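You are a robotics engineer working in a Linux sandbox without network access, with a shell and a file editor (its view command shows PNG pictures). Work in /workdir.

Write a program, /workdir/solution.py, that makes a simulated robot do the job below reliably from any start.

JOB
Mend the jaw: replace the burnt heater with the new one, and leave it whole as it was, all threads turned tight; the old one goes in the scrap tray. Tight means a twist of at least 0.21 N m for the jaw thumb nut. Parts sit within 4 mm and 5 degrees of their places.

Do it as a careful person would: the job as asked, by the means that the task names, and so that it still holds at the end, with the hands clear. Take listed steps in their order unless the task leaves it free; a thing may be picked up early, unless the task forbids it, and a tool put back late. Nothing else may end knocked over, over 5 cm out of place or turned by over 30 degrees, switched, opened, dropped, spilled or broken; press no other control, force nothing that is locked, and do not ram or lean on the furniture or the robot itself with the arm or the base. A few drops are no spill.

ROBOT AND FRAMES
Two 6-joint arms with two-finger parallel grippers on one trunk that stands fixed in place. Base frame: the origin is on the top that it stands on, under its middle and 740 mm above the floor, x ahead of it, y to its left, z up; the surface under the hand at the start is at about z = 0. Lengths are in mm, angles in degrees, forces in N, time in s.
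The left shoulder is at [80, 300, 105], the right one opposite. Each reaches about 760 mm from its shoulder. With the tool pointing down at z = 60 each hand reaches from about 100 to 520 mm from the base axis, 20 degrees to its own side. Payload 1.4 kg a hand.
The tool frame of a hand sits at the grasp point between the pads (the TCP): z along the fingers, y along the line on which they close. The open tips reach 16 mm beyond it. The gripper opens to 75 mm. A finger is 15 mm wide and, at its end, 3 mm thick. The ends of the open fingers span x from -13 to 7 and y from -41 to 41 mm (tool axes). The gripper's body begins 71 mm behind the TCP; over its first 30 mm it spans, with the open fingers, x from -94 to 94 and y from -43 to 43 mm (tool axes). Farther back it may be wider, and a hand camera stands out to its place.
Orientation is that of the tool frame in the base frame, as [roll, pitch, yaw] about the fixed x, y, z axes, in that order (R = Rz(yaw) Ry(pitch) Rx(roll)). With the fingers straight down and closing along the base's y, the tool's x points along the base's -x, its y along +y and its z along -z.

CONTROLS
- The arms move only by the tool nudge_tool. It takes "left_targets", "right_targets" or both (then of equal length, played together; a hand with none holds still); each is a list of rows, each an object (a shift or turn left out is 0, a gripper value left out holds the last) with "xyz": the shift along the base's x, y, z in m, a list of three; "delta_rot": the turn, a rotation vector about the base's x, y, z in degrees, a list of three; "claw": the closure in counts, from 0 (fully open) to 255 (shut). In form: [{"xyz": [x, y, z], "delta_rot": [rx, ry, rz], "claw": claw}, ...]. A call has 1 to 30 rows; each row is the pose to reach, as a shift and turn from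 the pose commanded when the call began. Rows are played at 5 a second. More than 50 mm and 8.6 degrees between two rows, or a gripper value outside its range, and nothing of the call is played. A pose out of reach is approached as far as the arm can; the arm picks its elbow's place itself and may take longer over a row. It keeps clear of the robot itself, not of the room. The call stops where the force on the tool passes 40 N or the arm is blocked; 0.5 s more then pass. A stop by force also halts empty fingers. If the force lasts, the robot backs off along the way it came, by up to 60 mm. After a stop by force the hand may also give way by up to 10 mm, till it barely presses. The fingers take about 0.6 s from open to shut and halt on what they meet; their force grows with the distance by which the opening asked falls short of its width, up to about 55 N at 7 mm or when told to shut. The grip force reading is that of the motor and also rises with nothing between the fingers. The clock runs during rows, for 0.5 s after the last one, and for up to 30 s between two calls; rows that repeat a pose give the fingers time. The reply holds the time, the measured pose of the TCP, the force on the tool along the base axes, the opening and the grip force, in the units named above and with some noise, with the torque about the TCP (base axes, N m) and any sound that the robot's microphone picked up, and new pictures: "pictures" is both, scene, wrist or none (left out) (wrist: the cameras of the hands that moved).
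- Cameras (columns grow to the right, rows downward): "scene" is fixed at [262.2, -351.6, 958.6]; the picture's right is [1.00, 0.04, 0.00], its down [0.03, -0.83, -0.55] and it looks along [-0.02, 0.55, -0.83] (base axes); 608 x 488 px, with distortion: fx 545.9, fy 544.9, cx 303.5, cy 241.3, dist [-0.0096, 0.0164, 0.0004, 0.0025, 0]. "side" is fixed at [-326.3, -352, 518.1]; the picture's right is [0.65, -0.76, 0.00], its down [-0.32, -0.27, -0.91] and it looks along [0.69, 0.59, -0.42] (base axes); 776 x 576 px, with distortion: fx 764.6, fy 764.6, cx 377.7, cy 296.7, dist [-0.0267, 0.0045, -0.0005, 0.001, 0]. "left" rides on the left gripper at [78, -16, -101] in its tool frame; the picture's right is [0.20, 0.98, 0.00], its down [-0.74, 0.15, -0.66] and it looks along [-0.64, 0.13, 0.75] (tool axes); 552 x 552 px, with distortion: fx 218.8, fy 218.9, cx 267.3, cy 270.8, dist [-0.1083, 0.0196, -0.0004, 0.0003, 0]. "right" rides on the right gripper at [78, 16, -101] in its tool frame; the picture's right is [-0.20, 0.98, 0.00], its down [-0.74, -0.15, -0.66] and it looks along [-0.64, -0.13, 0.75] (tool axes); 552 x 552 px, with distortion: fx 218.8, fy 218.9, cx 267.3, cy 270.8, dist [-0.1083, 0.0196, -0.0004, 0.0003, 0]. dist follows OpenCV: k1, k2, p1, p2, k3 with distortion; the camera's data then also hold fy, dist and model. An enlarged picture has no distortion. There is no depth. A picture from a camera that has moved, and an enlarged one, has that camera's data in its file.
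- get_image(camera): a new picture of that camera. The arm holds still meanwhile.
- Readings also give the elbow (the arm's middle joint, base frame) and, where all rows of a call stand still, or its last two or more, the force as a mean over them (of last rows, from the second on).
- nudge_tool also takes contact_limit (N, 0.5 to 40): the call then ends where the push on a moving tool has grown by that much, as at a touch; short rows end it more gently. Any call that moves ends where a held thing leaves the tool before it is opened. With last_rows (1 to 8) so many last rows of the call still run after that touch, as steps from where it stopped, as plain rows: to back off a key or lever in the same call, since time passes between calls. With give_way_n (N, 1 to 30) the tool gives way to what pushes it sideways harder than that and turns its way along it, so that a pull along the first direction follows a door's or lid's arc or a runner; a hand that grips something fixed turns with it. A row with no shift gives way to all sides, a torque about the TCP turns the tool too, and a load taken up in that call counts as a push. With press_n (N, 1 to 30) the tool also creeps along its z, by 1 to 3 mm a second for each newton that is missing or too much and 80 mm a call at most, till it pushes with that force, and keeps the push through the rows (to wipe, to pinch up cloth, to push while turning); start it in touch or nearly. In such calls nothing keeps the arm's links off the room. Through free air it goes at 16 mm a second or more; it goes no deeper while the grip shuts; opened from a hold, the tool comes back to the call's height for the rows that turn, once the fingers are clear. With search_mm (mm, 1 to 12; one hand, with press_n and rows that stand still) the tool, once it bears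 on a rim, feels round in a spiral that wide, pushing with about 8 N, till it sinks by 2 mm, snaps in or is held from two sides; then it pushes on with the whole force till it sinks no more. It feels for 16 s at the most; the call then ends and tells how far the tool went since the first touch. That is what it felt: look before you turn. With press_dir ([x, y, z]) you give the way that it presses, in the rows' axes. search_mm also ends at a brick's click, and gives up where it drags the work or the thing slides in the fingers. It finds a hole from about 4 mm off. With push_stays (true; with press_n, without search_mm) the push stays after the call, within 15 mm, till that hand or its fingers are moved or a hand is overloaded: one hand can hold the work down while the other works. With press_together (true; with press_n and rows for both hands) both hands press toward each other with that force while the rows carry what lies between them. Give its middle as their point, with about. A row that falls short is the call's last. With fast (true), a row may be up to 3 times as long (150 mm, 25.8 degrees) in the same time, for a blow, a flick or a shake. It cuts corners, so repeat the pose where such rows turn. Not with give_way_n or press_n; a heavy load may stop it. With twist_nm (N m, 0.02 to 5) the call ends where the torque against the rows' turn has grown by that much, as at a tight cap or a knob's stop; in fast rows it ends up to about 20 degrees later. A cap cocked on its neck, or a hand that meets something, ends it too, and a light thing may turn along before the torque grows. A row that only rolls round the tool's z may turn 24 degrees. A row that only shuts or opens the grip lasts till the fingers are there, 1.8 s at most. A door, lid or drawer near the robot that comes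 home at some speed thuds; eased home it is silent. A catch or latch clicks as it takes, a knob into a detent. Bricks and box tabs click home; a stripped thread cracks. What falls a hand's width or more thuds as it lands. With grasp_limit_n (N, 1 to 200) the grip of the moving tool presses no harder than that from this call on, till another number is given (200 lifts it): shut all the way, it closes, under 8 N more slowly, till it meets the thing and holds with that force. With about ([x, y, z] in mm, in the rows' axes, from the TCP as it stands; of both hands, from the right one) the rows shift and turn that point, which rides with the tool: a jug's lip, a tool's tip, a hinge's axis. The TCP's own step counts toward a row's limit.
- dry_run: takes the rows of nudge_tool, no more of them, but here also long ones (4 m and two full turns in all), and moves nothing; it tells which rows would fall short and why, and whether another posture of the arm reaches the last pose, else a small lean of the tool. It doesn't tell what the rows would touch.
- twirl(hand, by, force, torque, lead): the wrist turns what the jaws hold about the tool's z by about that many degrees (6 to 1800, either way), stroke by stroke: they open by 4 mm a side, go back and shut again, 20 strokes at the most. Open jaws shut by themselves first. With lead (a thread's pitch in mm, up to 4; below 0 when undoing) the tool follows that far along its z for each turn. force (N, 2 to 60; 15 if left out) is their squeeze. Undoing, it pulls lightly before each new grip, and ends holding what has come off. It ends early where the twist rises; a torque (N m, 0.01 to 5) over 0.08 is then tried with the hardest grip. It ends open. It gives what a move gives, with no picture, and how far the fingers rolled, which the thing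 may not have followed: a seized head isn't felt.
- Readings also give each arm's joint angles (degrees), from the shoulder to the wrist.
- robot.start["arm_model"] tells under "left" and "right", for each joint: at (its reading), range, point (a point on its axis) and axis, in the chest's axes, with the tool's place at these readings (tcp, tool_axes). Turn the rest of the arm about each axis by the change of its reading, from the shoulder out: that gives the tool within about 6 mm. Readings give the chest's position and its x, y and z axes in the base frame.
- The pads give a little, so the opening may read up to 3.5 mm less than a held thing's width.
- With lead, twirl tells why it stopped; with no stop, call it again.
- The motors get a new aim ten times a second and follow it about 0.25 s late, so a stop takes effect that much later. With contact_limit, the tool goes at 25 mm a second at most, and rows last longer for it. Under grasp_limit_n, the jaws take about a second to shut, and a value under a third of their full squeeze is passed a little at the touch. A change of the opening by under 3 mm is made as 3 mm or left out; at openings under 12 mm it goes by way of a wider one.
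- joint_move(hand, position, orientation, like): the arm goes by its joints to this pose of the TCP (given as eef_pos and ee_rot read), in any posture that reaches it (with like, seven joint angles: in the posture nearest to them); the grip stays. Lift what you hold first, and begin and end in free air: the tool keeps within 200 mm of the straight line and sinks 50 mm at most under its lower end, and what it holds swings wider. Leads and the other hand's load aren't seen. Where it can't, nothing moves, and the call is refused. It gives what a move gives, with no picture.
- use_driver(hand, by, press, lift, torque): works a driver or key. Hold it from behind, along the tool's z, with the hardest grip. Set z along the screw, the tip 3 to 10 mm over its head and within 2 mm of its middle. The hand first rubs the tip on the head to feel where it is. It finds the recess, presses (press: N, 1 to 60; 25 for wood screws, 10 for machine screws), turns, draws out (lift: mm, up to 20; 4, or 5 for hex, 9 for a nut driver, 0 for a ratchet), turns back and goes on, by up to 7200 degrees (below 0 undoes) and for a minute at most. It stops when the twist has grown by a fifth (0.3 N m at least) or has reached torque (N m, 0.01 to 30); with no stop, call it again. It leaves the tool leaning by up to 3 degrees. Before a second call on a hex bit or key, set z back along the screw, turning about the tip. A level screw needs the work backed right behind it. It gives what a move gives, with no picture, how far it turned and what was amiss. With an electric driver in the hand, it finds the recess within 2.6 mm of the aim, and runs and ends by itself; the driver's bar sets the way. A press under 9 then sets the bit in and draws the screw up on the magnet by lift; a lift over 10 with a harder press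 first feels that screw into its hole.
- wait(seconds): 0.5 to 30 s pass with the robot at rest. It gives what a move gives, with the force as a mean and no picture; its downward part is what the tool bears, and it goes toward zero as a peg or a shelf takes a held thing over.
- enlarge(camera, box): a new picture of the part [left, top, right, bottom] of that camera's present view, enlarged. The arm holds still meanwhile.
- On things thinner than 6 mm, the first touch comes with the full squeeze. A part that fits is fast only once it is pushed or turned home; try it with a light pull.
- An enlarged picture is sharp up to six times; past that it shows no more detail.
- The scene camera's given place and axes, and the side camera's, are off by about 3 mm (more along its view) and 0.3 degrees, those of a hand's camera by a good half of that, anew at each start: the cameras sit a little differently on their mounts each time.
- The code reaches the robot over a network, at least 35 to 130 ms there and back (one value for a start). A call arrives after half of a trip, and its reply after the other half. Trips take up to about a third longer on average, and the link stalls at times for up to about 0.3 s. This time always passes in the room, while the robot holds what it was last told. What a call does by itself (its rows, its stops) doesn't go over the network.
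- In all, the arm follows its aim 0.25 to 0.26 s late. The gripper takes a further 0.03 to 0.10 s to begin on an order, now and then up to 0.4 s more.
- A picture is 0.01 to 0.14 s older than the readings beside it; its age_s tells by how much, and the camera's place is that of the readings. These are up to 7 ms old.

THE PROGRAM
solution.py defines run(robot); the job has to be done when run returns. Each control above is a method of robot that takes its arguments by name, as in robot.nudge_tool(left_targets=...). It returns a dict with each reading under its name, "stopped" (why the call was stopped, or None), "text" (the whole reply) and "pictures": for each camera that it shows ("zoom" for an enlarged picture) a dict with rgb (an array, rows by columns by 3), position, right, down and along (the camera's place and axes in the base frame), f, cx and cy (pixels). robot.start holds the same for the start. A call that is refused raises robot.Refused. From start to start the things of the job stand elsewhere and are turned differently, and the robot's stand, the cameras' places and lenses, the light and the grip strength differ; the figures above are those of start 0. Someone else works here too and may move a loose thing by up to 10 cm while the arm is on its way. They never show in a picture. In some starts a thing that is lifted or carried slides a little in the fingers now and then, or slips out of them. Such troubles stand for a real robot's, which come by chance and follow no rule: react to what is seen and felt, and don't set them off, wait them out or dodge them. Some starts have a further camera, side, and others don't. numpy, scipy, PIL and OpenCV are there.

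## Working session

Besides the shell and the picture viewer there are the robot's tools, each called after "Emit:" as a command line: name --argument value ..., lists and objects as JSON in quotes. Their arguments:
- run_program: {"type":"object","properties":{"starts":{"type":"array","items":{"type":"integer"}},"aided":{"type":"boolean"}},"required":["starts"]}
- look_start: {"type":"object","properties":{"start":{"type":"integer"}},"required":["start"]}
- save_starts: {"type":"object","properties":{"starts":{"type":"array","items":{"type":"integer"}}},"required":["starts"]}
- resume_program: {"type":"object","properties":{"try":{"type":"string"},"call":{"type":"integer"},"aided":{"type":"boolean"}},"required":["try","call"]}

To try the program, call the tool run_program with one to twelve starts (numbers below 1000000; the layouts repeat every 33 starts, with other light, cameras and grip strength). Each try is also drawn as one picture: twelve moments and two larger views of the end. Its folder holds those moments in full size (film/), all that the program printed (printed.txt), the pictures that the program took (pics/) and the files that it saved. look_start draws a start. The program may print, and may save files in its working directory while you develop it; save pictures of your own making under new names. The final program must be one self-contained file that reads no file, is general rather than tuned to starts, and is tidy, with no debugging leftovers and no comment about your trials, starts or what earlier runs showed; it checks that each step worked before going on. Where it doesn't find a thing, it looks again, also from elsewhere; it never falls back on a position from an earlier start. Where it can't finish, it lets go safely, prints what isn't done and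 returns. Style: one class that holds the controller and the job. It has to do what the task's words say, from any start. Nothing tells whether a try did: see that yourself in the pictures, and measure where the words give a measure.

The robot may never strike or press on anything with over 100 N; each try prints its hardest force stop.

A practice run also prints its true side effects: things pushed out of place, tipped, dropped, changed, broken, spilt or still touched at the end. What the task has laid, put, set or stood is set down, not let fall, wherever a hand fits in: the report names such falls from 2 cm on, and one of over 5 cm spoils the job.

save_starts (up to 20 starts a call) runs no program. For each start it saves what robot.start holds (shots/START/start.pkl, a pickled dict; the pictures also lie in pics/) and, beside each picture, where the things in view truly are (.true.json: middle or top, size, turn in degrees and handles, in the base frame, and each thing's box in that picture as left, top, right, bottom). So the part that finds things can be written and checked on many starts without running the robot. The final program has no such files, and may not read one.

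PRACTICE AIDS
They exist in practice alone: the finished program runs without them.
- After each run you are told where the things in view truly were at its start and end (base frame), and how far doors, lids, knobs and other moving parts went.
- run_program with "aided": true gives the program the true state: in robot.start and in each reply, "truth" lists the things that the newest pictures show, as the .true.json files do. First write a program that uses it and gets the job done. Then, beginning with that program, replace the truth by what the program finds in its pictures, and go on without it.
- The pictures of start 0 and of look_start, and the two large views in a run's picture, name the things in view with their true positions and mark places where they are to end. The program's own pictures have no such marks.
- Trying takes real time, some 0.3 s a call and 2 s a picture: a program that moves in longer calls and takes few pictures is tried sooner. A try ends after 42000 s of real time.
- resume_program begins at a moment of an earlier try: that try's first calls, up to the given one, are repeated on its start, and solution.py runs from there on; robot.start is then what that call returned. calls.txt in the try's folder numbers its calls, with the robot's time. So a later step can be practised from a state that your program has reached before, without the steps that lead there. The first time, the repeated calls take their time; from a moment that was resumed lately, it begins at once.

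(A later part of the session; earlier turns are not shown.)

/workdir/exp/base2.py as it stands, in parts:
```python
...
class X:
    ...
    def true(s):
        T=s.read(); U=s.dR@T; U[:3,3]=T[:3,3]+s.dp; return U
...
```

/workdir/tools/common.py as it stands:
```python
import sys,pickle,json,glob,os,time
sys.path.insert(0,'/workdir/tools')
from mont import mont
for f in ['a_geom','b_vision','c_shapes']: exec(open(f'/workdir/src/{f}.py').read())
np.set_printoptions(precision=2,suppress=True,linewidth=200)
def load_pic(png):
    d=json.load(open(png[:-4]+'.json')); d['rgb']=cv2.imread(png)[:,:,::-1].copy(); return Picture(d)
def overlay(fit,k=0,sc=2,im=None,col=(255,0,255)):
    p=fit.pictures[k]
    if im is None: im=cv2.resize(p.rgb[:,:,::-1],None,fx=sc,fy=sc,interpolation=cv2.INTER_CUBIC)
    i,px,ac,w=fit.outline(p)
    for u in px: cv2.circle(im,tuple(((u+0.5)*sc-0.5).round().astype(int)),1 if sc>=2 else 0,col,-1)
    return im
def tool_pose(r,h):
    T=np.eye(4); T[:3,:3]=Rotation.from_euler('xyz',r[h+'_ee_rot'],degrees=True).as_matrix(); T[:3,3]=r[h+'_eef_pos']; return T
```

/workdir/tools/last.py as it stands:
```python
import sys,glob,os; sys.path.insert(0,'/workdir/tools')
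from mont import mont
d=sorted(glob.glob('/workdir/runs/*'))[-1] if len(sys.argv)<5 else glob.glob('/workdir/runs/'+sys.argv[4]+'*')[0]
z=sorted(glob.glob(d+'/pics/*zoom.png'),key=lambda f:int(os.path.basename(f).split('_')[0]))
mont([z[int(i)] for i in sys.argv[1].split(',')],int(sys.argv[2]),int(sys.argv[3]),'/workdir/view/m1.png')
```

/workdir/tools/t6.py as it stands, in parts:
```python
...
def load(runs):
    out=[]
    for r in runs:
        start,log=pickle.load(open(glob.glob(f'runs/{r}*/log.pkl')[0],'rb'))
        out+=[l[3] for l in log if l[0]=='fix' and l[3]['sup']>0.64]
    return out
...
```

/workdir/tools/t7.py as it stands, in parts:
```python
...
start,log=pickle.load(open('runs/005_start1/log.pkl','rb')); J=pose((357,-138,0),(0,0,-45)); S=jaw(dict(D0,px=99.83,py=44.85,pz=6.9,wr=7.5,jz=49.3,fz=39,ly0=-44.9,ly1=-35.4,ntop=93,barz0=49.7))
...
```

```bash
cd /workdir && cat tools/t5.py tools/t7.py tools/t8.py tools/mont.py; ls runs; cat runs/009_start1/printed.txt | cut -c1-260 | tail -50; python3 -c "
import pickle
s=pickle.load(open('shots/1/start.pkl','rb'))
print(s.keys()); print(s['arm_model']); print({k:[kk for kk in v] for k,v in s['pictures'].items()})
"
```

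```text
from common import *
from t1 import bundle
D0=dict(px=99.83,py=44.85,pz=7,bx=89,by=34,wr=7.5,wz=9.25,jx=75,jy=30,jz=49.3,jz0=15,fy=-34,fz=39,lx=30.2,ly0=-44.8,ly1=-35.3,lz=8,gx=18,gz=38,sr=3.9,sz=74,tr=2.8,tz=76,ex=-56,hr=6.2,hz=49.7,hx0=77.4,hx1=97.8,headr=9.3,pin=106.6)
def body(d):
    g=type('g',(),d)
    s=Shape().box((-g.px,g.px),(-g.py,g.py),(0,g.pz),rims=(0.3,1))
    for a in (-1,1):
        for b in (-1,1): s.mark(circle((a*g.bx,b*g.by),g.wr),g.wz)
    s.mark(rectangle((-g.lx,g.lx),(g.ly0,g.ly1)),g.lz)
    s.box((-g.jx,g.jx),(-g.jy,g.jy),(g.jz0,g.gz),rims=(1,0)).box((-g.jx,g.jx),(g.fy,-g.jy),(g.jz0+2,g.fz),weight=0.5)
    s.box((-g.jx,-g.gx),(-g.jy,g.jy),(g.gz,g.jz),rims=(0.3,1)).box((g.gx,g.jx),(-g.jy,g.jy),(g.gz,g.jz),rims=(0.3,1))
    for a in (-1,1):
        c=(45*a,20*a); s.rod(c,g.sr,2,(g.jz,g.sz),rims=(0.5,0.3)).mark(circle(c,g.tr),g.tz)
    s.rod((0,g.hz),g.headr,0,(g.hx0,g.hx1)).rod((0,g.hz),2.2,0,(g.hx1,g.pin)).rod((0,g.hz),g.hr,0,(g.ex,g.hx0))
    return s
start,log=pickle.load(open('runs/009_start1/log.pkl','rb'))
fx=[n for n,l in enumerate(log) if l[0]=='fix']; fits=[]; S=body(D0)
for n in fx[-5:]:
    d=log[n][3]; P=Picture(log[n-2][3]['pictures']['right']); Z=Picture(log[n-1][3]['pictures']['zoom'])
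    fits.append(Fit([Z,P],S,d['fit'],Shape().joined(hand_shape(45),inv(d['mount'])),pivot=(0,0,50)).refine())
J=pose((357,-138,0),(0,0,-45))
Z=Picture(log[-2][3]['pictures']['zoom']); fits.append(Fit([Z],S,inv(Z.pose)@J,pivot=(0,0,50)).search(40,(-2,0,2),(0.97,1,1.03)))
d=bundle(fits,body,D0,free=[k for k in D0 if k not in('bx','by','wz')],iters=6); print([round(f.support,2) for f in fits])
ims=[overlay(fits[i]) for i in (1,2)]
# heater rest
R0=dict(x0=-74,x1=74,y=27.5,z=6,bx=63.5,by=18,wr=7.5,wz=7.3,lx0=-36,lx1=34,ly0=-25,ly1=-14,lz=6,p0=-50,p1=-42,p2=50,p3=57,pyo=14,pyi=7.3,pc=2.3,pz=28,hx=-66,hy=2,hz=26,hr=6.2,h0=67,h1=87,headr=9.4,pin=97)
def rest(d):
    g=type('g',(),d)
    s=Shape().box((g.x0,g.x1),(-g.y,g.y),(0,g.z),rims=(0.3,1))
    for a in (-1,1): s.mark(circle((a*g.bx,-a*g.by),g.wr),g.wz)
    s.mark(rectangle((g.lx0,g.lx1),(g.ly0,g.ly1)),g.lz)
    for xs in ((g.p0,g.p1),(g.p2,g.p3)):
        s.box(xs,(g.pc-g.pyo,g.pc-g.pyi),(g.z,g.pz),weight=0.3).box(xs,(g.pc+g.pyi,g.pc+g.pyo),(g.z,g.pz),weight=0.3)
    c=(g.hy,g.hz)
    s.rod(c,g.headr,0,(g.h0,g.h1)).rod(c,2.2,0,(g.h1,g.pin)).rod(c,g.hr,0,(g.hx,g.h0))
    return s
start,log=pickle.load(open('runs/005_start1/log.pkl','rb')); S=rest(R0); fits=[]; RP=pose((231.5,-17.3,0))
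for n in (49,54,59):
    P=Picture(log[n][3]['pictures']['right']); Z=Picture(log[n+1][3]['pictures']['zoom'])
    f=Fit([P],S,inv(P.pose)@J@RP,pivot=(0,0,10)).search(30,(-4,0,4),(0.94,1,1.06)); fits.append(Fit([Z,P],S,f.pose,pivot=(0,0,10)).refine())
Z=load_pic('runs/004_start0/pics/006_zoom.png'); fits.append(Fit([Z],S,inv(Z.pose)@pose((357,209,0),(0,0,-135))@RP).search(40,(-2,0,2),(0.97,1,1.03)))
d=bundle(fits,rest,R0,free=[k for k in R0 if k not in('bx','by','wz')],iters=6); print([round(f.support,2) for f in fits])
mont(ims+[overlay(fits[i]) for i in (1,2)],4,500,'view/m1.png')
import re
src=open('tools/t6.py').read().split('for f in F:')[0]; exec(src)
exec(open('tools/t1.py').read().split("def bundle")[0].split('from common import *')[1])
# add the views of run 005
start,log=pickle.load(open('runs/005_start1/log.pkl','rb')); J=pose((357,-138,0),(0,0,-45)); S=jaw(dict(D0,px=99.83,py=44.85,pz=6.9,wr=7.5,jz=49.3,fz=39,ly0=-44.9,ly1=-35.4,ntop=93,barz0=49.7))
for n,(name,tag,k,r) in enumerate(log):
    if name=='get_image' and n not in (49,54):
        P=Picture(r['pictures']['right']); Z=Picture(log[n+1][3]['pictures']['zoom']); T=tool_pose(log[n-1][3],'right'); M=shifted(inv(T)@P.pose,(-4.24,-2.42,3.92))
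        O=Shape().joined(hand_shape(75),inv(M))
        f=Fit([P],S,inv(P.pose)@J,O,pivot=(0,0,50)).search(30,(-4,0,4),(0.94,1,1.06)); f=Fit([Z,P],S,f.pose,O,pivot=(0,0,50)).refine()
        F.append(dict(U=J@inv(f.pose)@inv(M),read=T,q=log[n-1][3]['right_joint angles']))
def jac(q):
    T=np.eye(4); A=[];Pn=[]
    for a,p,d in zip(ax,pts,q-at):
        A.append(T[:3,:3]@a); Pn.append(apply(T,p)); T=T@pose(p,a/norm(a)*d)@pose(-p)
    T=T@T0; A=np.array(A);Pn=np.array(Pn)
    Jm=np.vstack([np.cross(A,T[:3,3]-Pn).T*math.pi/180,A.T])
    m=apply(T,(-44,0,-130)); g=np.cross(m-Pn,-UP); g=(g*A).sum(1)/300
    return Jm,g,T
def design(q,kind):
    Jm,g,T=jac(q); cols=[Jm*2]
    if 'g' in kind: cols.append((Jm*g)[:,1:5]*1.5)
    if 'b' in kind: cols.append(np.vstack([np.eye(3),np.zeros((3,3))])*2); cols.append(np.r_[np.cross(UP,T[:3,3]-J[:3,3])*math.pi/180,UP][:,None]*0.4)
    if 't' in kind: cols.append(np.vstack([T[:3,:3],np.zeros((3,3))])*0.6); cols.append(np.vstack([np.zeros((3,3)),T[:3,:3]])*0.25)
    if 'l' in kind: cols.append(Jm*(q-at)/60*0.5)
    return np.hstack(cols)
W=1/np.array([.4,.4,.4,.15,.15,.15])
for kind in ('','b','bt','gb','gbt','gbtl'):
    A=np.array([design(np.array(f['q'])[I],kind)*W[:,None] for f in F]); y=np.array([np.r_[gap(f['read'],f['U'])]*W for f in F])
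    R=[]
    for i in range(len(F)):
        k=np.arange(len(F))!=i; a=A[k].reshape(-1,A.shape[2]); x=np.linalg.solve(a.T@a+np.eye(a.shape[1]),a.T@y[k].ravel()); R.append((y[i]-A[i]@x)/W)
    R=np.array(R); print(kind,'rms',np.sqrt((R**2).mean(0)),'max',abs(R).max(0),'\n   x',x)
    if kind=='gbt': R0=R
print(R0)
from common import *
def truth(s):
    T={}
    for f in glob.glob(f'shots/{s}/pics/*.true.json'):
        for t in json.load(open(f))['things']:
            if 'centre' in t: T[t['name']]=pose((*t['centre'][:2],0),(0,0,t['yaw']))
    return T
if __name__=='__main__':
    pts=dict(table=[(x,-90,0) for x in (-60,0,60)],tray=[(-270+x,-10,4) for x in (-50,0,50)],rest=[(200,5,5),(240,5,5),(260,-40,5)],plate=[(88,0,8),(-88,0,8),(50,-40,8),(50,39,8)],nut=[(45+9,20,94),(-45-9,-20,94)],bar=[(40,-15,64),(-40,15,64)])
    R={k:[] for k in pts}
    for s in sorted(map(int,os.listdir('shots'))):
        if not os.path.exists(f'shots/{s}/start.pkl'): continue
        d=pickle.load(open(f'shots/{s}/start.pkl','rb')); J=truth(s)['clamp bar']
        for c in ('scene','side'):
            P=Picture(d['pictures'][c])
            for k,p in pts.items():
                u=P.pixels(apply(inv(P.pose)@J,p)); u=u[P.inside(u)].round().astype(int)
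                R[k]+=list(cv2.cvtColor(P.rgb,cv2.COLOR_RGB2HSV)[u[:,1],u[:,0]])
    for k,v in R.items(): print(k,np.percentile(np.array(v),[10,25,50,75,90],axis=0).T.astype(int).tolist())
    ss=[2,4,7,9,11,17]; ims=[]
    for s in ss:
        d=pickle.load(open(f'shots/{s}/start.pkl','rb')); P=Picture(d['pictures']['side']); ims.append(P.rgb[:,:,::-1].copy())
    mont(ims,3,560,'view/m1.png',[str(s) for s in ss])
import sys,cv2,numpy as np,os
def mont(files,cols,w,out,labels=None):
    ims=[]
    for i,f in enumerate(files):
        im=cv2.imread(f) if isinstance(f,str) else f
        h=int(w*0.82) if im.shape[0]!=im.shape[1] else w
        sc=min(w/im.shape[1],h/im.shape[0])
        im=cv2.resize(im,None,fx=sc,fy=sc,interpolation=cv2.INTER_AREA if sc<1 else cv2.INTER_CUBIC)
        c=np.zeros((h,w,3),np.uint8); c[:im.shape[0],:im.shape[1]]=im[:h,:w]
        cv2.putText(c,labels[i] if labels else (os.path.basename(f) if isinstance(f,str) else str(i)),(4,16),0,0.5,(0,255,255),1)
        ims.append(c)
    H=max(i.shape[0] for i in ims)
    ims=[np.pad(i,((0,H-i.shape[0]),(0,0),(0,0))) for i in ims]
    while len(ims)%cols: ims.append(np.zeros_like(ims[0]))
    cv2.imwrite(out,np.vstack([np.hstack(ims[i:i+cols]) for i in range(0,len(ims),cols)]))
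if __name__=='__main__':
    mont(sys.argv[4:],int(sys.argv[2]),int(sys.argv[3]),sys.argv[1])
002_start1
004_start0
005_start1
006_start1
007_start1
008_start1
009_start1
turned t 266.8 J [-43.36 -20.63 103.17] z [  0.69  -0.04 -57.3 ] yaw 166.9 F [-1.0, 1.0, 8.8] T [-0.05, 0.1, -0.06] w 27.4 22.8 stop None []
  part sup 0.58 J [-46.25 -19.31  71.04] [-0.04 -0.02  0.  ] in hand [-3.21 -0.63  8.09] [0.22 0.1  0.34]
pull t 268.3 J [-43.65 -20.77 103.97] z [  0.68  -0.03 -57.3 ] yaw 167.0 F [0.2, -1.9, -2.9] T [-0.06, -0.03, -0.02] w 27.4 22.7 stop None []
  part sup 0.57 J [-46.44 -19.4   71.6 ] [-0.09  0.15  0.  ] in hand [-3.07 -0.73  8.34] [0.22 0.1  0.34]
at t 272.7 J [-44.28 -19.85  99.37] z [  0.39   0.15 -57.3 ] yaw -12.6 F [0.8, 0.8, 0.3] T [-0.02, 0.0, -0.02] w 40.3 0.0 stop None []
shut t 274.2 J [-44.35 -19.92  99.17] z [  0.09   0.22 -57.3 ] yaw -12.5 F [1.5, 0.9, 1.4] T [-0.08, -0.04, 0.01] w 27.4 22.9 stop None []
turned t 276.4 J [-43.86 -20.7  101.97] z [  0.33  -0.14 -57.3 ] yaw 167.4 F [-0.1, 1.0, 6.1] T [0.01, 0.09, -0.05] w 27.4 23.8 stop None []
  part sup 0.60 J [-46.77 -19.3   71.58] [ 0.16 -0.23 -0.  ] in hand [-3.27 -0.65  6.37] [0.22 0.09 0.33]
pull t 277.9 J [-43.08 -20.48 103.07] z [  0.31  -0.24 -57.3 ] yaw 167.4 F [0.0, -0.7, -2.0] T [-0.01, -0.03, -0.01] w 27.4 23.3 stop None []
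  part sup 0.61 J [-46.02 -19.22  72.29] [ 0.07 -0.26 -0.  ] in hand [-3.29 -0.56  6.77] [0.21 0.09 0.31]
at t 282.3 J [-44.57 -19.14 100.27] z [  0.19   0.2  -57.3 ] yaw -12.4 F [1.0, 1.5, 0.6] T [-0.02, 0.0, -0.01] w 40.3 0.1 stop None []
shut t 283.8 J [-44.42 -19.56 100.67] z [ -0.     0.24 -57.3 ] yaw -12.5 F [-0.9, -0.3, 0.2] T [0.03, 0.02, 0.0] w 27.4 23.2 stop None []
turned t 286.0 J [-43.29 -20.84 103.87] z [  0.63  -0.22 -57.3 ] yaw 167.2 F [-1.1, 0.8, 5.5] T [0.01, 0.12, 0.0] w 27.4 23.6 stop None []
  part sup 0.56 J [-46.14 -19.41  71.58] [0.17 0.05 0.  ] in hand [-3.15 -0.71  8.26] [0.22 0.1  0.34]
pull t 287.4 J [-43.43 -20.55 105.57] z [  0.62  -0.21 -57.3 ] yaw 167.4 F [-0.1, -2.0, -1.2] T [-0.02, -0.01, 0.01] w 27.4 23.9 stop None []
  part sup 0.59 J [-46.53 -19.    73.29] [ 0.23  0.   -0.  ] in hand [-3.43 -0.76  8.25] [0.21 0.09 0.33]
at t 291.8 J [-44.28 -20.13  99.37] z [  0.09  -0.29 -57.3 ] yaw -12.6 F [2.4, 2.0, 0.1] T [-0.02, 0.02, -0.01] w 40.3 0.1 stop None []
shut t 293.2 J [-44.99 -19.99  99.67] z [  0.01  -0.18 -57.3 ] yaw -12.6 F [-0.9, 0.0, -0.6] T [0.01, 0.03, 0.0] w 27.4 23.7 stop None []
turned t 295.3 J [-43.22 -20.34 102.17] z [  0.74  -0.25 -57.29] yaw 167.0 F [-1.2, -0.6, 5.8] T [0.06, -0.01, -0.02] w 27.4 23.6 stop None []
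  part sup 0.60 J [-46.09 -19.86  71.39] [-1.01 -0.41  0.  ] in hand [-3.25 -0.21  6.75] [0.21 0.1  0.32]
pull t 296.8 J [-43.58 -20.13 103.17] z [  0.56  -0.51 -57.3 ] yaw 167.3 F [-1.5, -1.7, -0.9] T [0.03, -0.04, -0.01] w 27.4 23.6 stop None []
  part sup 0.61 J [-46.58 -19.56  72.24] [-1.01  0.    0.  ] in hand [-3.23 -0.35  6.9 ] [0.21 0.1  0.32]
at t 301.2 J [-44.07 -19.64  99.77] z [  0.18   0.09 -57.3 ] yaw -12.7 F [-0.2, 0.3, 1.3] T [-0.05, -0.02, -0.07] w 40.3 0.1 stop None []
shut t 302.6 J [-44.28 -19.42 100.17] z [  0.07   0.12 -57.3 ] yaw -12.5 F [-0.3, 0.7, -0.3] T [0.01, -0.02, -0.01] w 27.4 23.7 stop None []
turned t 304.7 J [-43.72 -20.84 103.37] z [  0.55  -0.1  -57.3 ] yaw 167.2 F [0.3, 0.8, 6.9] T [0.01, 0.16, -0.02] w 27.4 23.6 stop None []
  part sup 0.58 J [-46.7  -19.5   71.19] [ 0.41 -0.03 -0.  ] in hand [-3.26 -0.47  8.15] [0.21 0.1  0.33]
pull t 306.2 J [-43.79 -20.91 104.57] z [  0.55  -0.09 -57.3 ] yaw 167.3 F [0.0, -1.4, -1.2] T [0.0, 0.04, -0.02] w 27.4 23.7 stop None []
  part sup 0.59 J [-47.07 -19.31  72.27] [0.43 0.05 0.  ] in hand [-3.57 -0.66  8.27] [0.21 0.1  0.33]
at t 310.6 J [-44.92 -20.2   99.27] z [  0.31  -0.13 -57.3 ] yaw -12.3 F [0.5, 0.8, 0.1] T [-0.04, -0.01, 0.01] w 40.3 0.0 stop None []
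shut t 312.1 J [-45.41 -19.42  99.07] z [  0.02  -0.07 -57.3 ] yaw -12.3 F [-0.1, 0.1, 0.0] T [0.0, -0.02, -0.04] w 27.4 24.0 stop None []
turned t 314.3 J [-44.42 -19.71 100.77] z [  0.65  -0.52 -57.29] yaw 167.4 F [0.3, 0.1, 1.4] T [0.0, 0.0, -0.02] w 27.4 23.5 stop None []
  part sup 0.58 J [-46.34 -19.19  71.76] [-1.17  1.12  0.  ] in hand [-1.69 -0.7   5.  ] [0.2  0.1  0.32]
pull t 315.8 J [-43.93 -19.78 102.57] z [  0.55  -0.5  -57.3 ] yaw 167.4 F [0.3, 0.6, -1.5] T [-0.01, -0.03, -0.02] w 27.4 23.5 stop None []
  part sup 0.57 J [-46.17 -19.25  74.05] [-1.03  1.35  0.  ] in hand [-1.9  -0.6   4.51] [0.2  0.1  0.32]
off after 17
over t 323.7 J [  -9.78 -115.02   41.77] z [ -0.07   0.07 -57.3 ] yaw 78.0 F [0.0, -0.4, -0.6] T [-0.01, 0.0, -0.03] w 27.4 23.6 stop None []
down t 327.1 J [ -10.06 -113.61   25.27] z [ -0.1   -0.03 -57.3 ] yaw 78.1 F [-0.5, -1.2, -0.2] T [0.0, -0.02, 0.03] w 27.4 23.8 stop stopped in row 14 (right hand): the force on the tool changed by as much as was asked; the commanded pose now lies on the row'
  part sup 0.68 J [ -10.62 -112.02   -2.97] [-0.49 -0.63 -0.  ] in hand [-2.09  0.48 32.84] [0.13 0.29 0.54]
look sup 0.86 len 1069 err [-0.75 -5.14 -2.6 ] [0.52 3.65 0.77] change [-1.1   3.89  3.23] [ 1.02  0.11 -0.12]
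look sup 0.84 len 972 err [-0.13 -6.27 -2.31] [0.58 3.68 0.54] change [ 0.62 -1.14  0.29] [ 0.05  0.04 -0.24]
at bar t 340.3 J [ 0.03  0.35 80.59] z [ -0.01   0.1  -57.3 ] yaw 0.2 F [0.5, -0.1, -0.8] T [0.03, 0.01, 0.03] w 35.5 0.0 stop None []
shut t 342.2 J [ 0.24  0.71 81.29] z [  0.09   0.29 -57.3 ] yaw 0.1 F [0.1, -0.7, 0.0] T [-0.05, 0.04, -0.03] w 13.7 38.5 stop None []
lifted t 345.6 J [  1.3    1.34 119.19] z [  0.39  -0.   -57.3 ] yaw 0.2 F [-0.9, -0.9, -3.3] T [0.01, 0.02, 0.01] w 13.7 38.1 stop None []
look sup 0.51 len 811 err [-11.36 -17.56  -4.85] [ 6.01 -1.72  0.45] change [-11.23 -11.29  -2.54] [ 5.45 -5.37 -0.29]
down t 352.9 J [ 148.64 -129.49   30.25] z [ -0.01  -0.12 -57.3 ] yaw 0.4 F [0.4, 0.7, -0.4] T [-0.06, -0.22, -0.01] w 13.7 38.2 stop stopped in row 10 (right hand): the force on the tool changed by as much as was asked; the commanded pose now lies on the row'
look sup 0.78 len 766 err [ 1.6  -6.29 -1.68] [0.51 3.71 0.3 ] change [12.97 11.27  3.18] [-5.51  5.41  0.04]
look sup 0.81 len 947 err [ 0.93 -7.47 -2.22] [0.51 3.52 0.58] change [-0.67 -1.18 -0.54] [ 0.01 -0.18  0.29]
look sup 0.75 len 971 err [ 1.24 -7.89 -2.77] [0.13 3.78 0.54] change [ 0.31 -0.42 -0.55] [-0.38  0.25 -0.03]
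look sup 0.77 len 972 err [ 0.05 -7.9  -6.  ] [0.29 3.57 0.53] change [-1.19 -0.01 -3.23] [ 0.15 -0.21 -0.01]
look sup 0.76 len 897 err [ 0.07 -6.9  -2.62] [0.66 3.73 0.54] change [0.02 1.   3.38] [ 0.38  0.16 -0.  ]
dict_keys(['stopped', 'text', 'clock', 'left_eef_pos', 'left_ee_rot', 'left_force', 'left_torque', 'left_gripper_width', 'left_grasp_force', 'left_joint angles', 'left_elbow', 'right_eef_pos', 'right_ee_rot', 'right_force', 'right_torque', 'right_gripper_width', 'right_grasp_force', 'right_joint angles', 'right_elbow', 'chest position', 'chest axes', 'pictures', 'arm_model'])
{'left': {'at': [0.28, 24.69, 0.01, 75.28, 79.63, 89.62, 0.54], 'range': [[-148.0, 173.0], [-88.0, 118.0], [0.0, 0.0], [2.0, 175.0], [-88.0, 88.0], [2.0, 178.0], [-118.0, 118.0]], 'point': [[60.0, 300.0, -40.9], [80.0, 299.9, 0.0], [80.0, 299.9, 0.0], [190.3, 299.3, 239.9], [441.9, 298.1, 256.6], [482.0, 297.9, 182.9], [442.7, 297.9, 147.3]], 'axis': [[0.0, 0.0, -1.0], [0.0049, 1.0, 0.0], [0.0, 0.0, 0.0], [0.0049, 1.0, 0.0], [0.0049, 1.0, 0.0], [1.0, -0.0049, 0.007], [-0.007, 0.0066, 1.0]], 'slides': [False, False, False, False, False, False, False], 'tcp': [399.6, 296.8, 16.0], 'tool_axes': [[-1.0, -0.0045, -0.007], [-0.0044, 1.0, -0.0067], [0.007, -0.0066, -1.0]]}, 'right': {'at': [0.22, 24.8, 0.0, 72.87, 81.88, 89.86, 0.51], 'range': [[-148.0, 173.0], [-88.0, 118.0], [0.0, 0.0], [2.0, 175.0], [-88.0, 88.0], [2.0, 178.0], [-118.0, 118.0]], 'point': [[60.0, -300.0, -40.9], [80.0, -299.9, 0.0], [80.0, -299.9, 0.0], [190.7, -299.5, 239.7], [441.6, -298.5, 266.4], [481.6, -298.4, 192.8], [442.4, -298.4, 157.1]], 'axis': [[0.0, 0.0, 1.0], [-0.0039, 1.0, 0.0], [0.0, 0.0, 0.0], [-0.0039, 1.0, 0.0], [-0.0039, 1.0, 0.0], [-1.0, -0.0039, -0.0078], [0.0078, 0.0025, -1.0]], 'slides': [False, False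, False, False, False, False, False], 'tcp': [399.4, -297.9, 25.8], 'tool_axes': [[-1.0, 0.0051, -0.0078], [0.0051, 1.0, 0.0026], [0.0078, 0.0025, -1.0]]}}
{'scene': ['position', 'right', 'down', 'along', 'f', 'cx', 'cy', 'fy', 'dist', 'model', 'age_s', 'rgb'], 'right': ['position', 'right', 'down', 'along', 'f', 'cx', 'cy', 'fy', 'dist', 'model', 'age_s', 'rgb'], 'left': ['position', 'right', 'down', 'along', 'f', 'cx', 'cy', 'fy', 'dist', 'model', 'age_s', 'rgb'], 'side': ['position', 'right', 'down', 'along', 'f', 'cx', 'cy', 'fy', 'dist', 'model', 'age_s', 'rgb']}
```

View /workdir/start0/pics/000_scene.png

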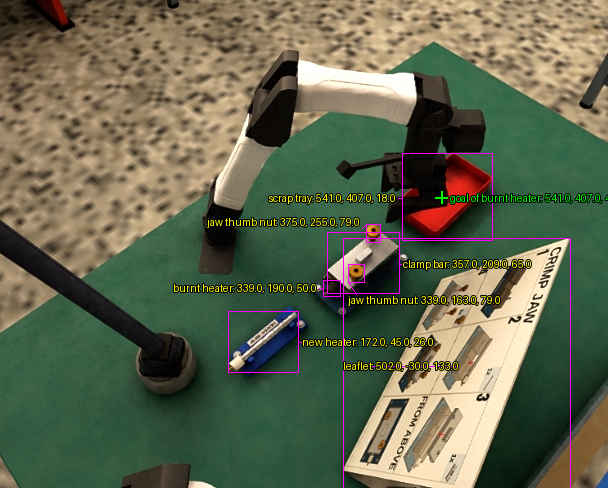

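View /workdir/start0/pics/000_side.png

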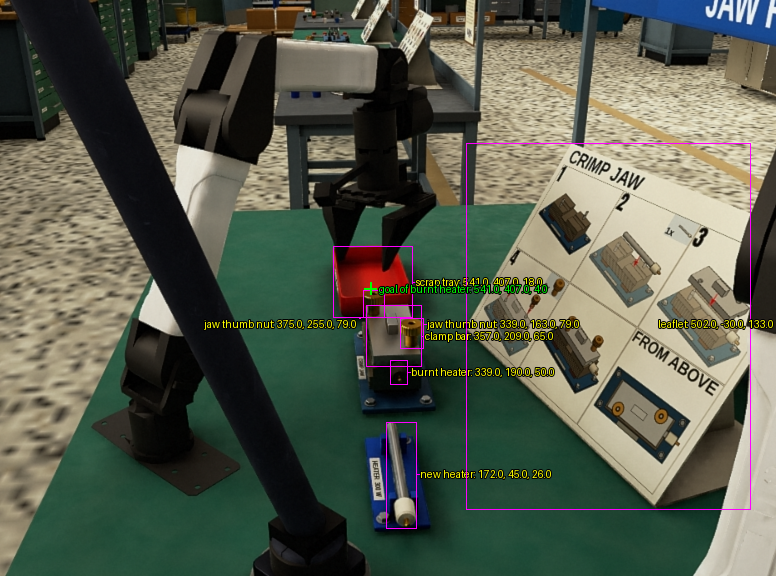

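```bash
cd /workdir && python3 tools/last.py -10,-9,-8,-7,-6,-5,-4,-3,-2 3 480; sed -n 1,12p runs/009_start1/calls.txt | cut -c1-220; tail -22 runs/009_start1/calls.txt | cut -c1-160; cat tools/t6.py
```

```text
1 0.1 s enlarge
2 2.0 s nudge_tool
3 2.7 s nudge_tool
4 2.8 s get_image
5 2.8 s enlarge
6 4.5 s nudge_tool
7 7.5 s nudge_tool
8 8.2 s nudge_tool
9 8.2 s get_image
10 8.3 s enlarge
11 9.6 s nudge_tool
12 9.6 s get_image
300 358.4 s nudge_tool
301 359.1 s nudge_tool
302 359.2 s get_image
303 359.2 s enlarge
304 361.7 s nudge_tool
305 362.6 s nudge_tool
306 362.6 s get_image
307 362.7 s enlarge
308 365.1 s nudge_tool
309 365.8 s nudge_tool
310 365.9 s get_image
311 365.9 s enlarge
312 368.8 s nudge_tool
313 369.5 s nudge_tool
314 369.5 s get_image
315 369.6 s enlarge
316 375.8 s nudge_tool
317 376.8 s nudge_tool
318 376.8 s get_image
319 376.9 s enlarge
320 377.2 s enlarge
321 377.2 s enlarge
from common import *
def load(runs):
    out=[]
    for r in runs:
        start,log=pickle.load(open(glob.glob(f'runs/{r}*/log.pkl')[0],'rb'))
        out+=[l[3] for l in log if l[0]=='fix' and l[3]['sup']>0.64]
    return out
F=load(['007','008','009']); st=pickle.load(open('shots/1/start.pkl','rb')); am=st['arm_model']['right']; ch=np.array(st['chest position'])
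I=[0,1,3,4,5,6]; at=np.array(am['at'])[I]; pts=np.array(am['point'])[I]+ch; ax=np.array(am['axis'])[I]
T0=np.eye(4); T0[:3,:3]=Rotation.from_matrix(np.array(am['tool_axes']).T).as_matrix(); T0[:3,3]=am['tcp']+ch
def fk(q):
    T=np.eye(4); L=[]
    for a,p,d in zip(ax,pts,q-at):
        L.append(apply(T,p)); T=T@pose(p,a/norm(a)*d)@pose(-p)
    return T@T0,np.array(L)
for f in F:
    q=np.array(f['q'])[I]; print(q,*gap(f['read'],fk(q)[0]),'|',*gap(f['read'],f['U']))
```

View /workdir/view/m1.png

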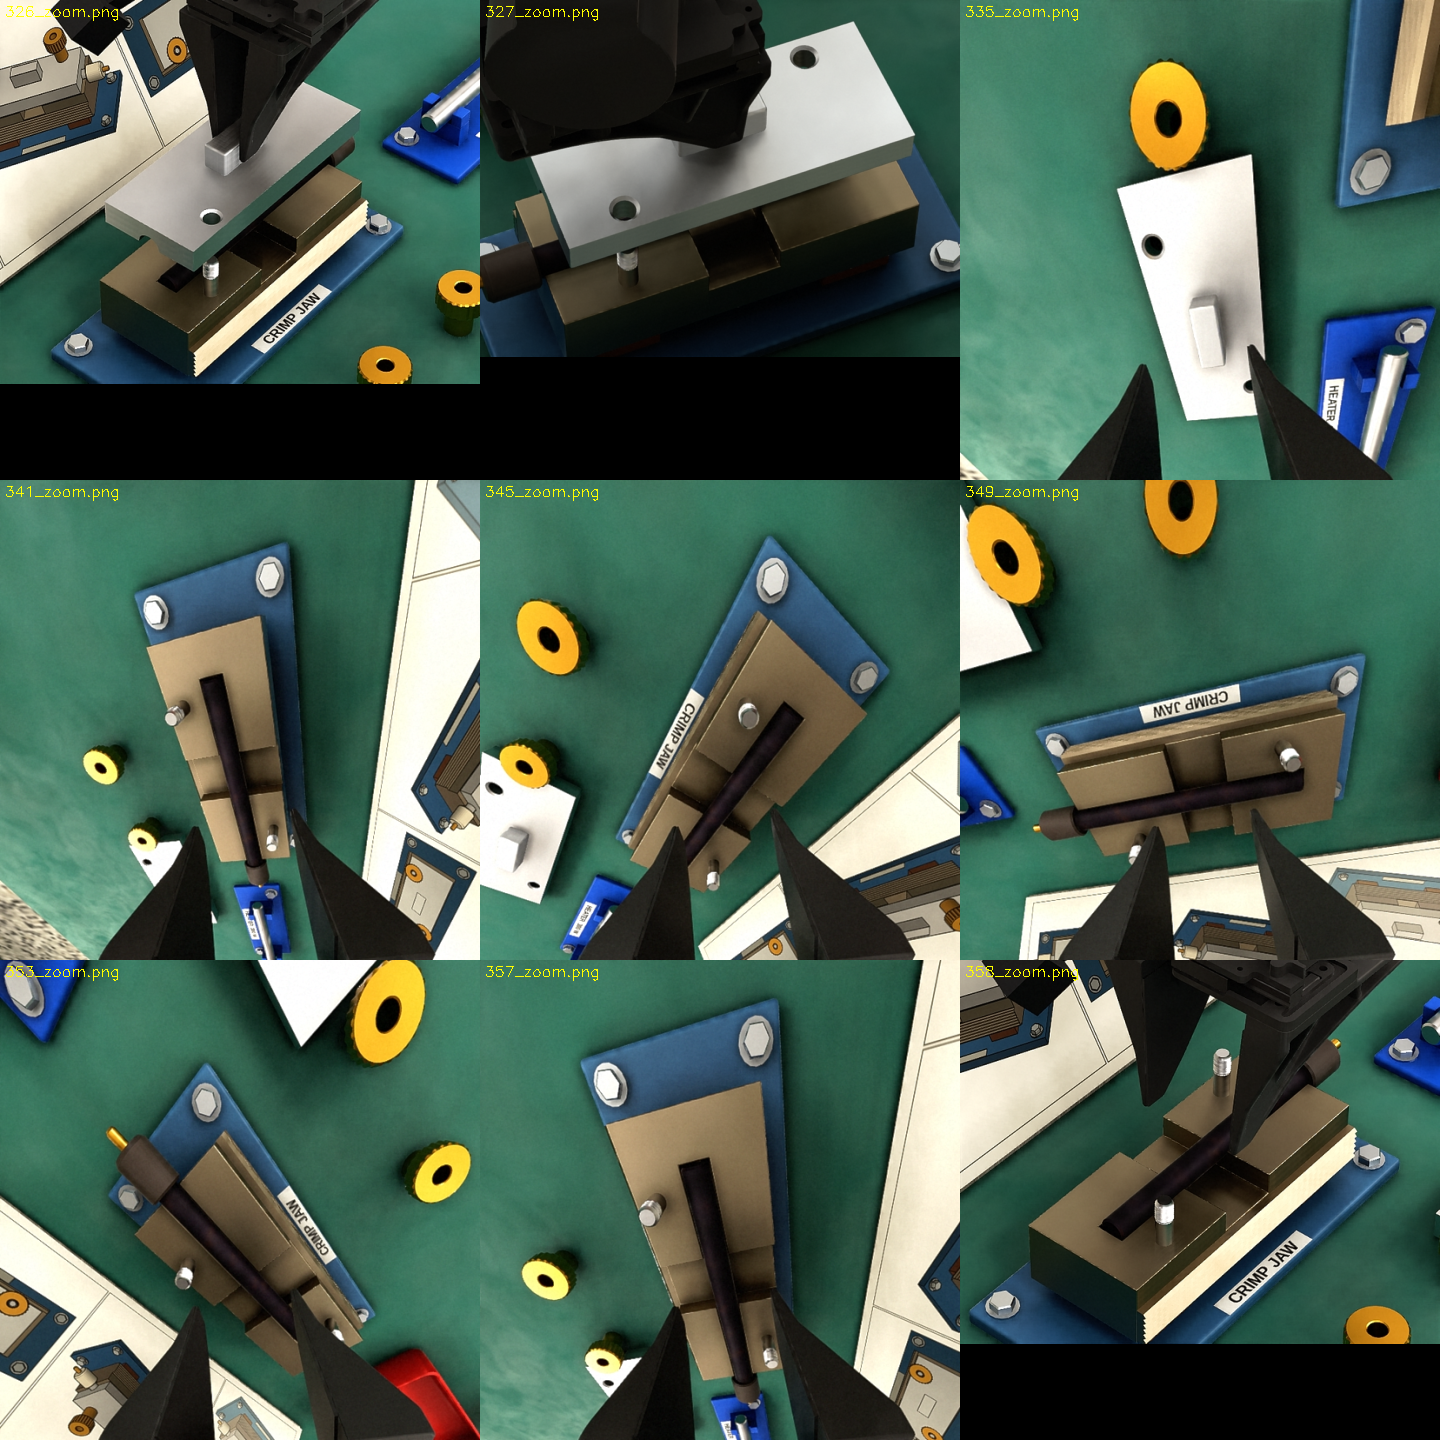

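```bash
cd /workdir && python3 - <<'E'
import json,pickle
for s in (1,0):
    for t in json.load(open(f'shots/{s}/pics/'+sorted(f for f in __import__('os').listdir(f'shots/{s}/pics') if f.endswith('scene.true.json'))[0]))['things']: print(t)
start,log=pickle.load(open('runs/009_start1/log.pkl','rb'))
for l in log[-4:]:
    if 'pictures' in l[3]:
        for k,p in l[3]['pictures'].items(): print(l[2],{a:(b.shape if a=='rgb' else b) for a,b in p.items()})
for l in log:
    if l[3].get('stopped'): print(l[3]['text'][:900]); break
E
cat tools/t1.py | head -60
```

```text
{'name': 'new heater', 'centre': [520.0, -323.0, 26.0], 'size': [19.0, 19.0, 163.0], 'yaw': 45.0, 'tilt': 90, 'foot_top_z': [15.0, 37.0], 'box': [366, 202, 410, 241]}
{'name': 'clamp bar', 'centre': [357.0, -138.0, 65.0], 'size': [140.0, 58.0, 29.0], 'yaw': -45.0, 'tilt': 0, 'foot_top_z': [50.0, 79.0], 'box': [276, 240, 348, 297]}
{'name': 'jaw thumb nut', 'centre': [311.0, -120.0, 79.0], 'size': [28.0, 28.0, 30.0], 'yaw': -45.0, 'tilt': 0, 'foot_top_z': [64.0, 94.0], 'box': [298, 263, 314, 284]}
{'name': 'jaw thumb nut', 'centre': [403.0, -156.0, 79.0], 'size': [28.0, 28.0, 30.0], 'yaw': -45.0, 'tilt': 0, 'foot_top_z': [64.0, 94.0], 'box': [312, 230, 327, 249]}
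{'name': 'burnt heater', 'centre': [375.0, -156.0, 50.0], 'size': [19.0, 19.0, 163.0], 'yaw': 56.0, 'tilt': 90, 'foot_top_z': [40.0, 59.0], 'box': [335, 239, 347, 249]}
{'name': 'scrap tray', 'top': [159.0, 46.0, 4.0], 'size': [200.0, 100.0], 'yaw': -43.0}
{'name': 'leaflet', 'centre': [494.0, 4.0, 133.0], 'size': [420.0, 193.0, 265.0], 'yaw': -46.0, 'tilt': 0, 'foot_top_z': [0.0, 265.0], 'box': [161, 88, 335, 316]}
{'name': 'scrap tray', 'centre': [159.0, 46.0, 18.0], 'size': [210.0, 110.0, 35.0], 'yaw': -43.0, 'tilt': 0, 'foot_top_z': [0.0, 35.0], 'box': [135, 315, 278, 448]}
{'name': 'new heater', 'centre': [172.0, 45.0, 26.0], 'size': [19.0, 19.0, 163.0], 'yaw': -45.0, 'tilt': 90, 'foot_top_z': [15.0, 37.0], 'box': [228, 311, 298, 372]}
{'name': 'clamp bar', 'centre': [357.0, 209.0, 65.0], 'size': [140.0, 58.0, 29.0], 'yaw': -135.0, 'tilt': 0, 'foot_top_z': [50.0, 79.0], 'box': [327, 232, 399, 293]}
{'name': 'jaw thumb nut', 'centre': [375.0, 255.0, 79.0], 'size': [28.0, 28.0, 30.0], 'yaw': -135.0, 'tilt': 0, 'foot_top_z': [64.0, 94.0], 'box': [366, 224, 380, 242]}
{'name': 'jaw thumb nut', 'centre': [339.0, 163.0, 79.0], 'size': [28.0, 28.0, 30.0], 'yaw': -135.0, 'tilt': 0, 'foot_top_z': [64.0, 94.0], 'box': [348, 264, 364, 282]}
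{'name': 'burnt heater', 'centre': [339.0, 190.0, 50.0], 'size': [19.0, 19.0, 163.0], 'yaw': -34.0, 'tilt': 90, 'foot_top_z': [40.0, 59.0], 'box': [323, 280, 340, 296]}
{'name': 'scrap tray', 'top': [541.0, 407.0, 4.0], 'size': [200.0, 100.0], 'yaw': -133.0}
{'name': 'scrap tray', 'centre': [541.0, 407.0, 18.0], 'size': [210.0, 110.0, 35.0], 'yaw': -133.0, 'tilt': 0, 'foot_top_z': [0.0, 35.0], 'box': [402, 153, 492, 240]}
{'name': 'leaflet', 'centre': [502.0, -30.0, 133.0], 'size': [420.0, 193.0, 265.0], 'yaw': -119.0, 'tilt': 0, 'foot_top_z': [0.0, 265.0], 'box': [343, 238, 570, 490]}
{'camera': 'right', 'box': [100, 10, 430, 340]} {'position': array([310.5, -65.8, 186. ]), 'right': array([0.8387, 0.5416, 0.0572]), 'down': array([ 0.3636, -0.635 ,  0.6817]), 'along': array([ 0.4055, -0.5509, -0.7295]), 'f': 311.5, 'cx': 280.2, 'cy': 440.5, 'age_s': 0.026, 'rgb': (552, 552, 3)}
{'camera': 'scene', 'box': [269, 221, 359, 311]} {'position': array([-335.3,  -52.6,  690.5]), 'right': array([-0.0937, -0.9956,  0.    ]), 'down': array([-0.6361,  0.0599, -0.7693]), 'along': array([ 0.7659, -0.0721, -0.6389]), 'f': 2733.4, 'cx': 247.5, 'cy': 109.6, 'age_s': 0.036, 'rgb': (486, 608, 3)}
{'camera': 'side', 'box': [340, 353, 430, 443]} {'position': array([855.1,  69.8, 884.6]), 'right': array([-0.4014,  0.9159,  0.    ]), 'down': array([ 0.6971,  0.3055, -0.6486]), 'along': array([-0.594 , -0.2604, -0.7611]), 'f': 4899.1, 'cx': 341.3, 'cy': -360.6, 'age_s': 0.022, 'rgb': (577, 776, 3)}
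clock: 164.3
left_eef_pos: [399.7, 296.8, 121.0]
left_ee_rot: [-179.6, 0.4, -179.8]
left_force: [-0.8, -0.3, 0.1]
left_torque: [-0.01, 0.01, 0.0]
left_gripper_width: 75.1
left_grasp_force: 0.0
left_joint angles: [0.3, 24.7, 0.0, 75.3, 79.6, 89.6, 0.5]
left_elbow: [190.1, 298.8, 345.0]
right_eef_pos: [320.7, -254.3, 35.2]
right_ee_rot: [-178.0, 3.1, -160.8]
right_force: [-1.6, -0.2, -0.9]
right_torque: [0.0, -0.04, -0.02]
right_gripper_width: 27.4
right_grasp_force: 23.0
right_joint angles: [12.1, 8.3, 0.0, 116.1, 52.3, 91.6, -7.1]
right_elbow: [117.0, -288.1, 366.2]
right joints allow a turn about the tool's z of: [130.0, -110.0]
chest position: [-0.0, 0.0, 104.9]
chest axes: [[1.0, 0.0, 0.0], [0.0, 1.0, 0.0], [0.0, 0.0, 1.0]]
stopped in row 11 (right hand): the force on the tool changed by as much as was asked; the commanded pose now lies on the row's line, as far along as the tool got
from common import *
D0=dict(px=100,py=45,pz=8,bx=89,by=34,wr=7,wz=9.3,hr=5.2,hz=14,jx=75,jy=30,jz=48,jz0=16,fy=-34,fz=36,lx=30,ly0=-44,ly1=-35,barz0=50.4,gx=18,gy=6,nr=13.6,nz=83,sr=7.5,holer=4.3,ntop=94,hx0=78,hx1=98,headr=9.5,hzc=50,pin=107,pinr=2)
def jaw(d):
    g=type('g',(),d)
    s=Shape().box((-g.px,g.px),(-g.py,g.py),(0,g.pz),rims=(0.3,1))
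    for a in (-1,1):
        for b in (-1,1):
            s.mark(circle((a*g.bx,b*g.by),g.wr),g.wz); s.rod((a*g.bx,b*g.by),g.hr,2,(g.pz,g.hz),weight=0.001)
    s.mark(rectangle((-g.lx,g.lx),(g.ly0,g.ly1)),g.pz)
    s.box((-g.jx,g.jx),(-g.jy,g.jy),(g.jz0,g.jz)).box((-g.jx,g.jx),(g.fy,-g.jy),(g.jz0+2,g.fz),weight=0.3)
    s.box((-70,70),(-29,29),(g.barz0,64)).box((-g.gx,g.gx),(-g.gy,g.gy),(64,79),weight=0.3)
    for a in (-1,1):
        c=(45*a,20*a)
        s.rod(c,g.nr,2,(g.nz,g.ntop)).rod(c,g.sr,2,(64,g.nz)).mark(circle(c,g.holer),g.ntop)
    s.rod((0,g.hzc),g.headr,0,(g.hx0,g.hx1)).rod((0,g.hzc),g.pinr,0,(g.hx1,g.pin))
    return s
def bundle(fits,build,d,free=None,iters=4,width=1.2):
    keys=free or list(d)
    for it in range(iters):
        S=build(d); Ss=[build({**d,k:d[k]+1e-3}) for k in keys]
        H=np.eye(len(keys))*1e-2; g=np.zeros(len(keys))
        for f in fits:
            f.shape=S; f.refine((2,1.4,1))
            A=[];B=[];r=[];W=[]
            for p in f.pictures:
                i,px,ac,w=f.outline(p)
                if len(i)<6: continue
                off,st=p.steps(px,ac,6); m=st*np.exp(-0.5*(off/(width*(2 if it<iters-2 else 1)))**2); b=m.argmax(1); n=np.arange(len(i))
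                A.append(f.slopes(p,i,ac)); B.append(np.stack([((p.pixels(apply(f.pose,s.edges[i,:3]))-px)*ac).sum(1)*1e3 for s in Ss],1)); r.append(off[n,b]); W.append(np.minimum(w,1.5)*m[n,b])
            A,B,r,W=map(np.concatenate,(A,B,r,W)); sw=np.sqrt(W); A=A*sw[:,None];B=B*sw[:,None];r=r*sw
            Q,_=np.linalg.qr(A); B=B-Q@(Q.T@B); r=r-Q@(Q.T@r)
            H+=B.T@B; g+=B.T@r
        dx=np.linalg.solve(H+np.eye(len(keys))*0.5,g)
        d={**d,**{k:d[k]+x for k,x in zip(keys,dx)}}
    sd=np.sqrt(np.diag(np.linalg.inv(H)))
    print(', '.join(f'{k}={d[k]:.2f}({s:.2f})' for k,s in zip(keys,sd)))
    return d
if __name__=='__main__':
    S=jaw(D0); print(len(S.edges))
    start,log=pickle.load(open('runs/005_start1/log.pkl','rb'))
    J=pose((357,-138,0),(0,0,-45)); fits=[]; ims=[]
    for n,(name,tag,k,r) in enumerate(log):
        if name=='get_image':
            P=Picture(r['pictures']['right']); Z=Picture(log[n+1][3]['pictures']['zoom']); T=tool_pose(log[n-1][3],'right')
            t=time.time(); f=Fit([P],S,inv(P.pose)@J,pivot=(0,0,50)).search(30,(-4,0,4),(0.94,1,1.06)); t=time.time()-t
            f2=Fit([Z,P],S,f.pose,pivot=(0,0,50)).refine()
            true=J@inv(f2.pose)@inv(P.pose)@T
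            print(n,f'{t:.2f} sup {f.support:.2f} {f2.support:.2f} len {f2.length:.0f}',f2.error,'err',*gap(T,true),'d',*gap(inv(f.pose),inv(f2.pose)))
            if f2.length>300: fits.append(f2)
    J0=pose((357,209,0),(0,0,-135))
    for n in (5,7,8):
        Z=load_pic(f'runs/004_start0/pics/00{n}_zoom.png'); f=Fit([Z],S,inv(Z.pose)@J0,pivot=(0,0,50)).search(40,(-2,0,2),(0.97,1,1.03)); print(f.support); fits.append(f)
    d=bundle(fits,jaw,D0,iters=6)
    mont([overlay(fits[i]) for i in (1,4,6,-3,-2,-1)],3,660,'view/m1.png')
```

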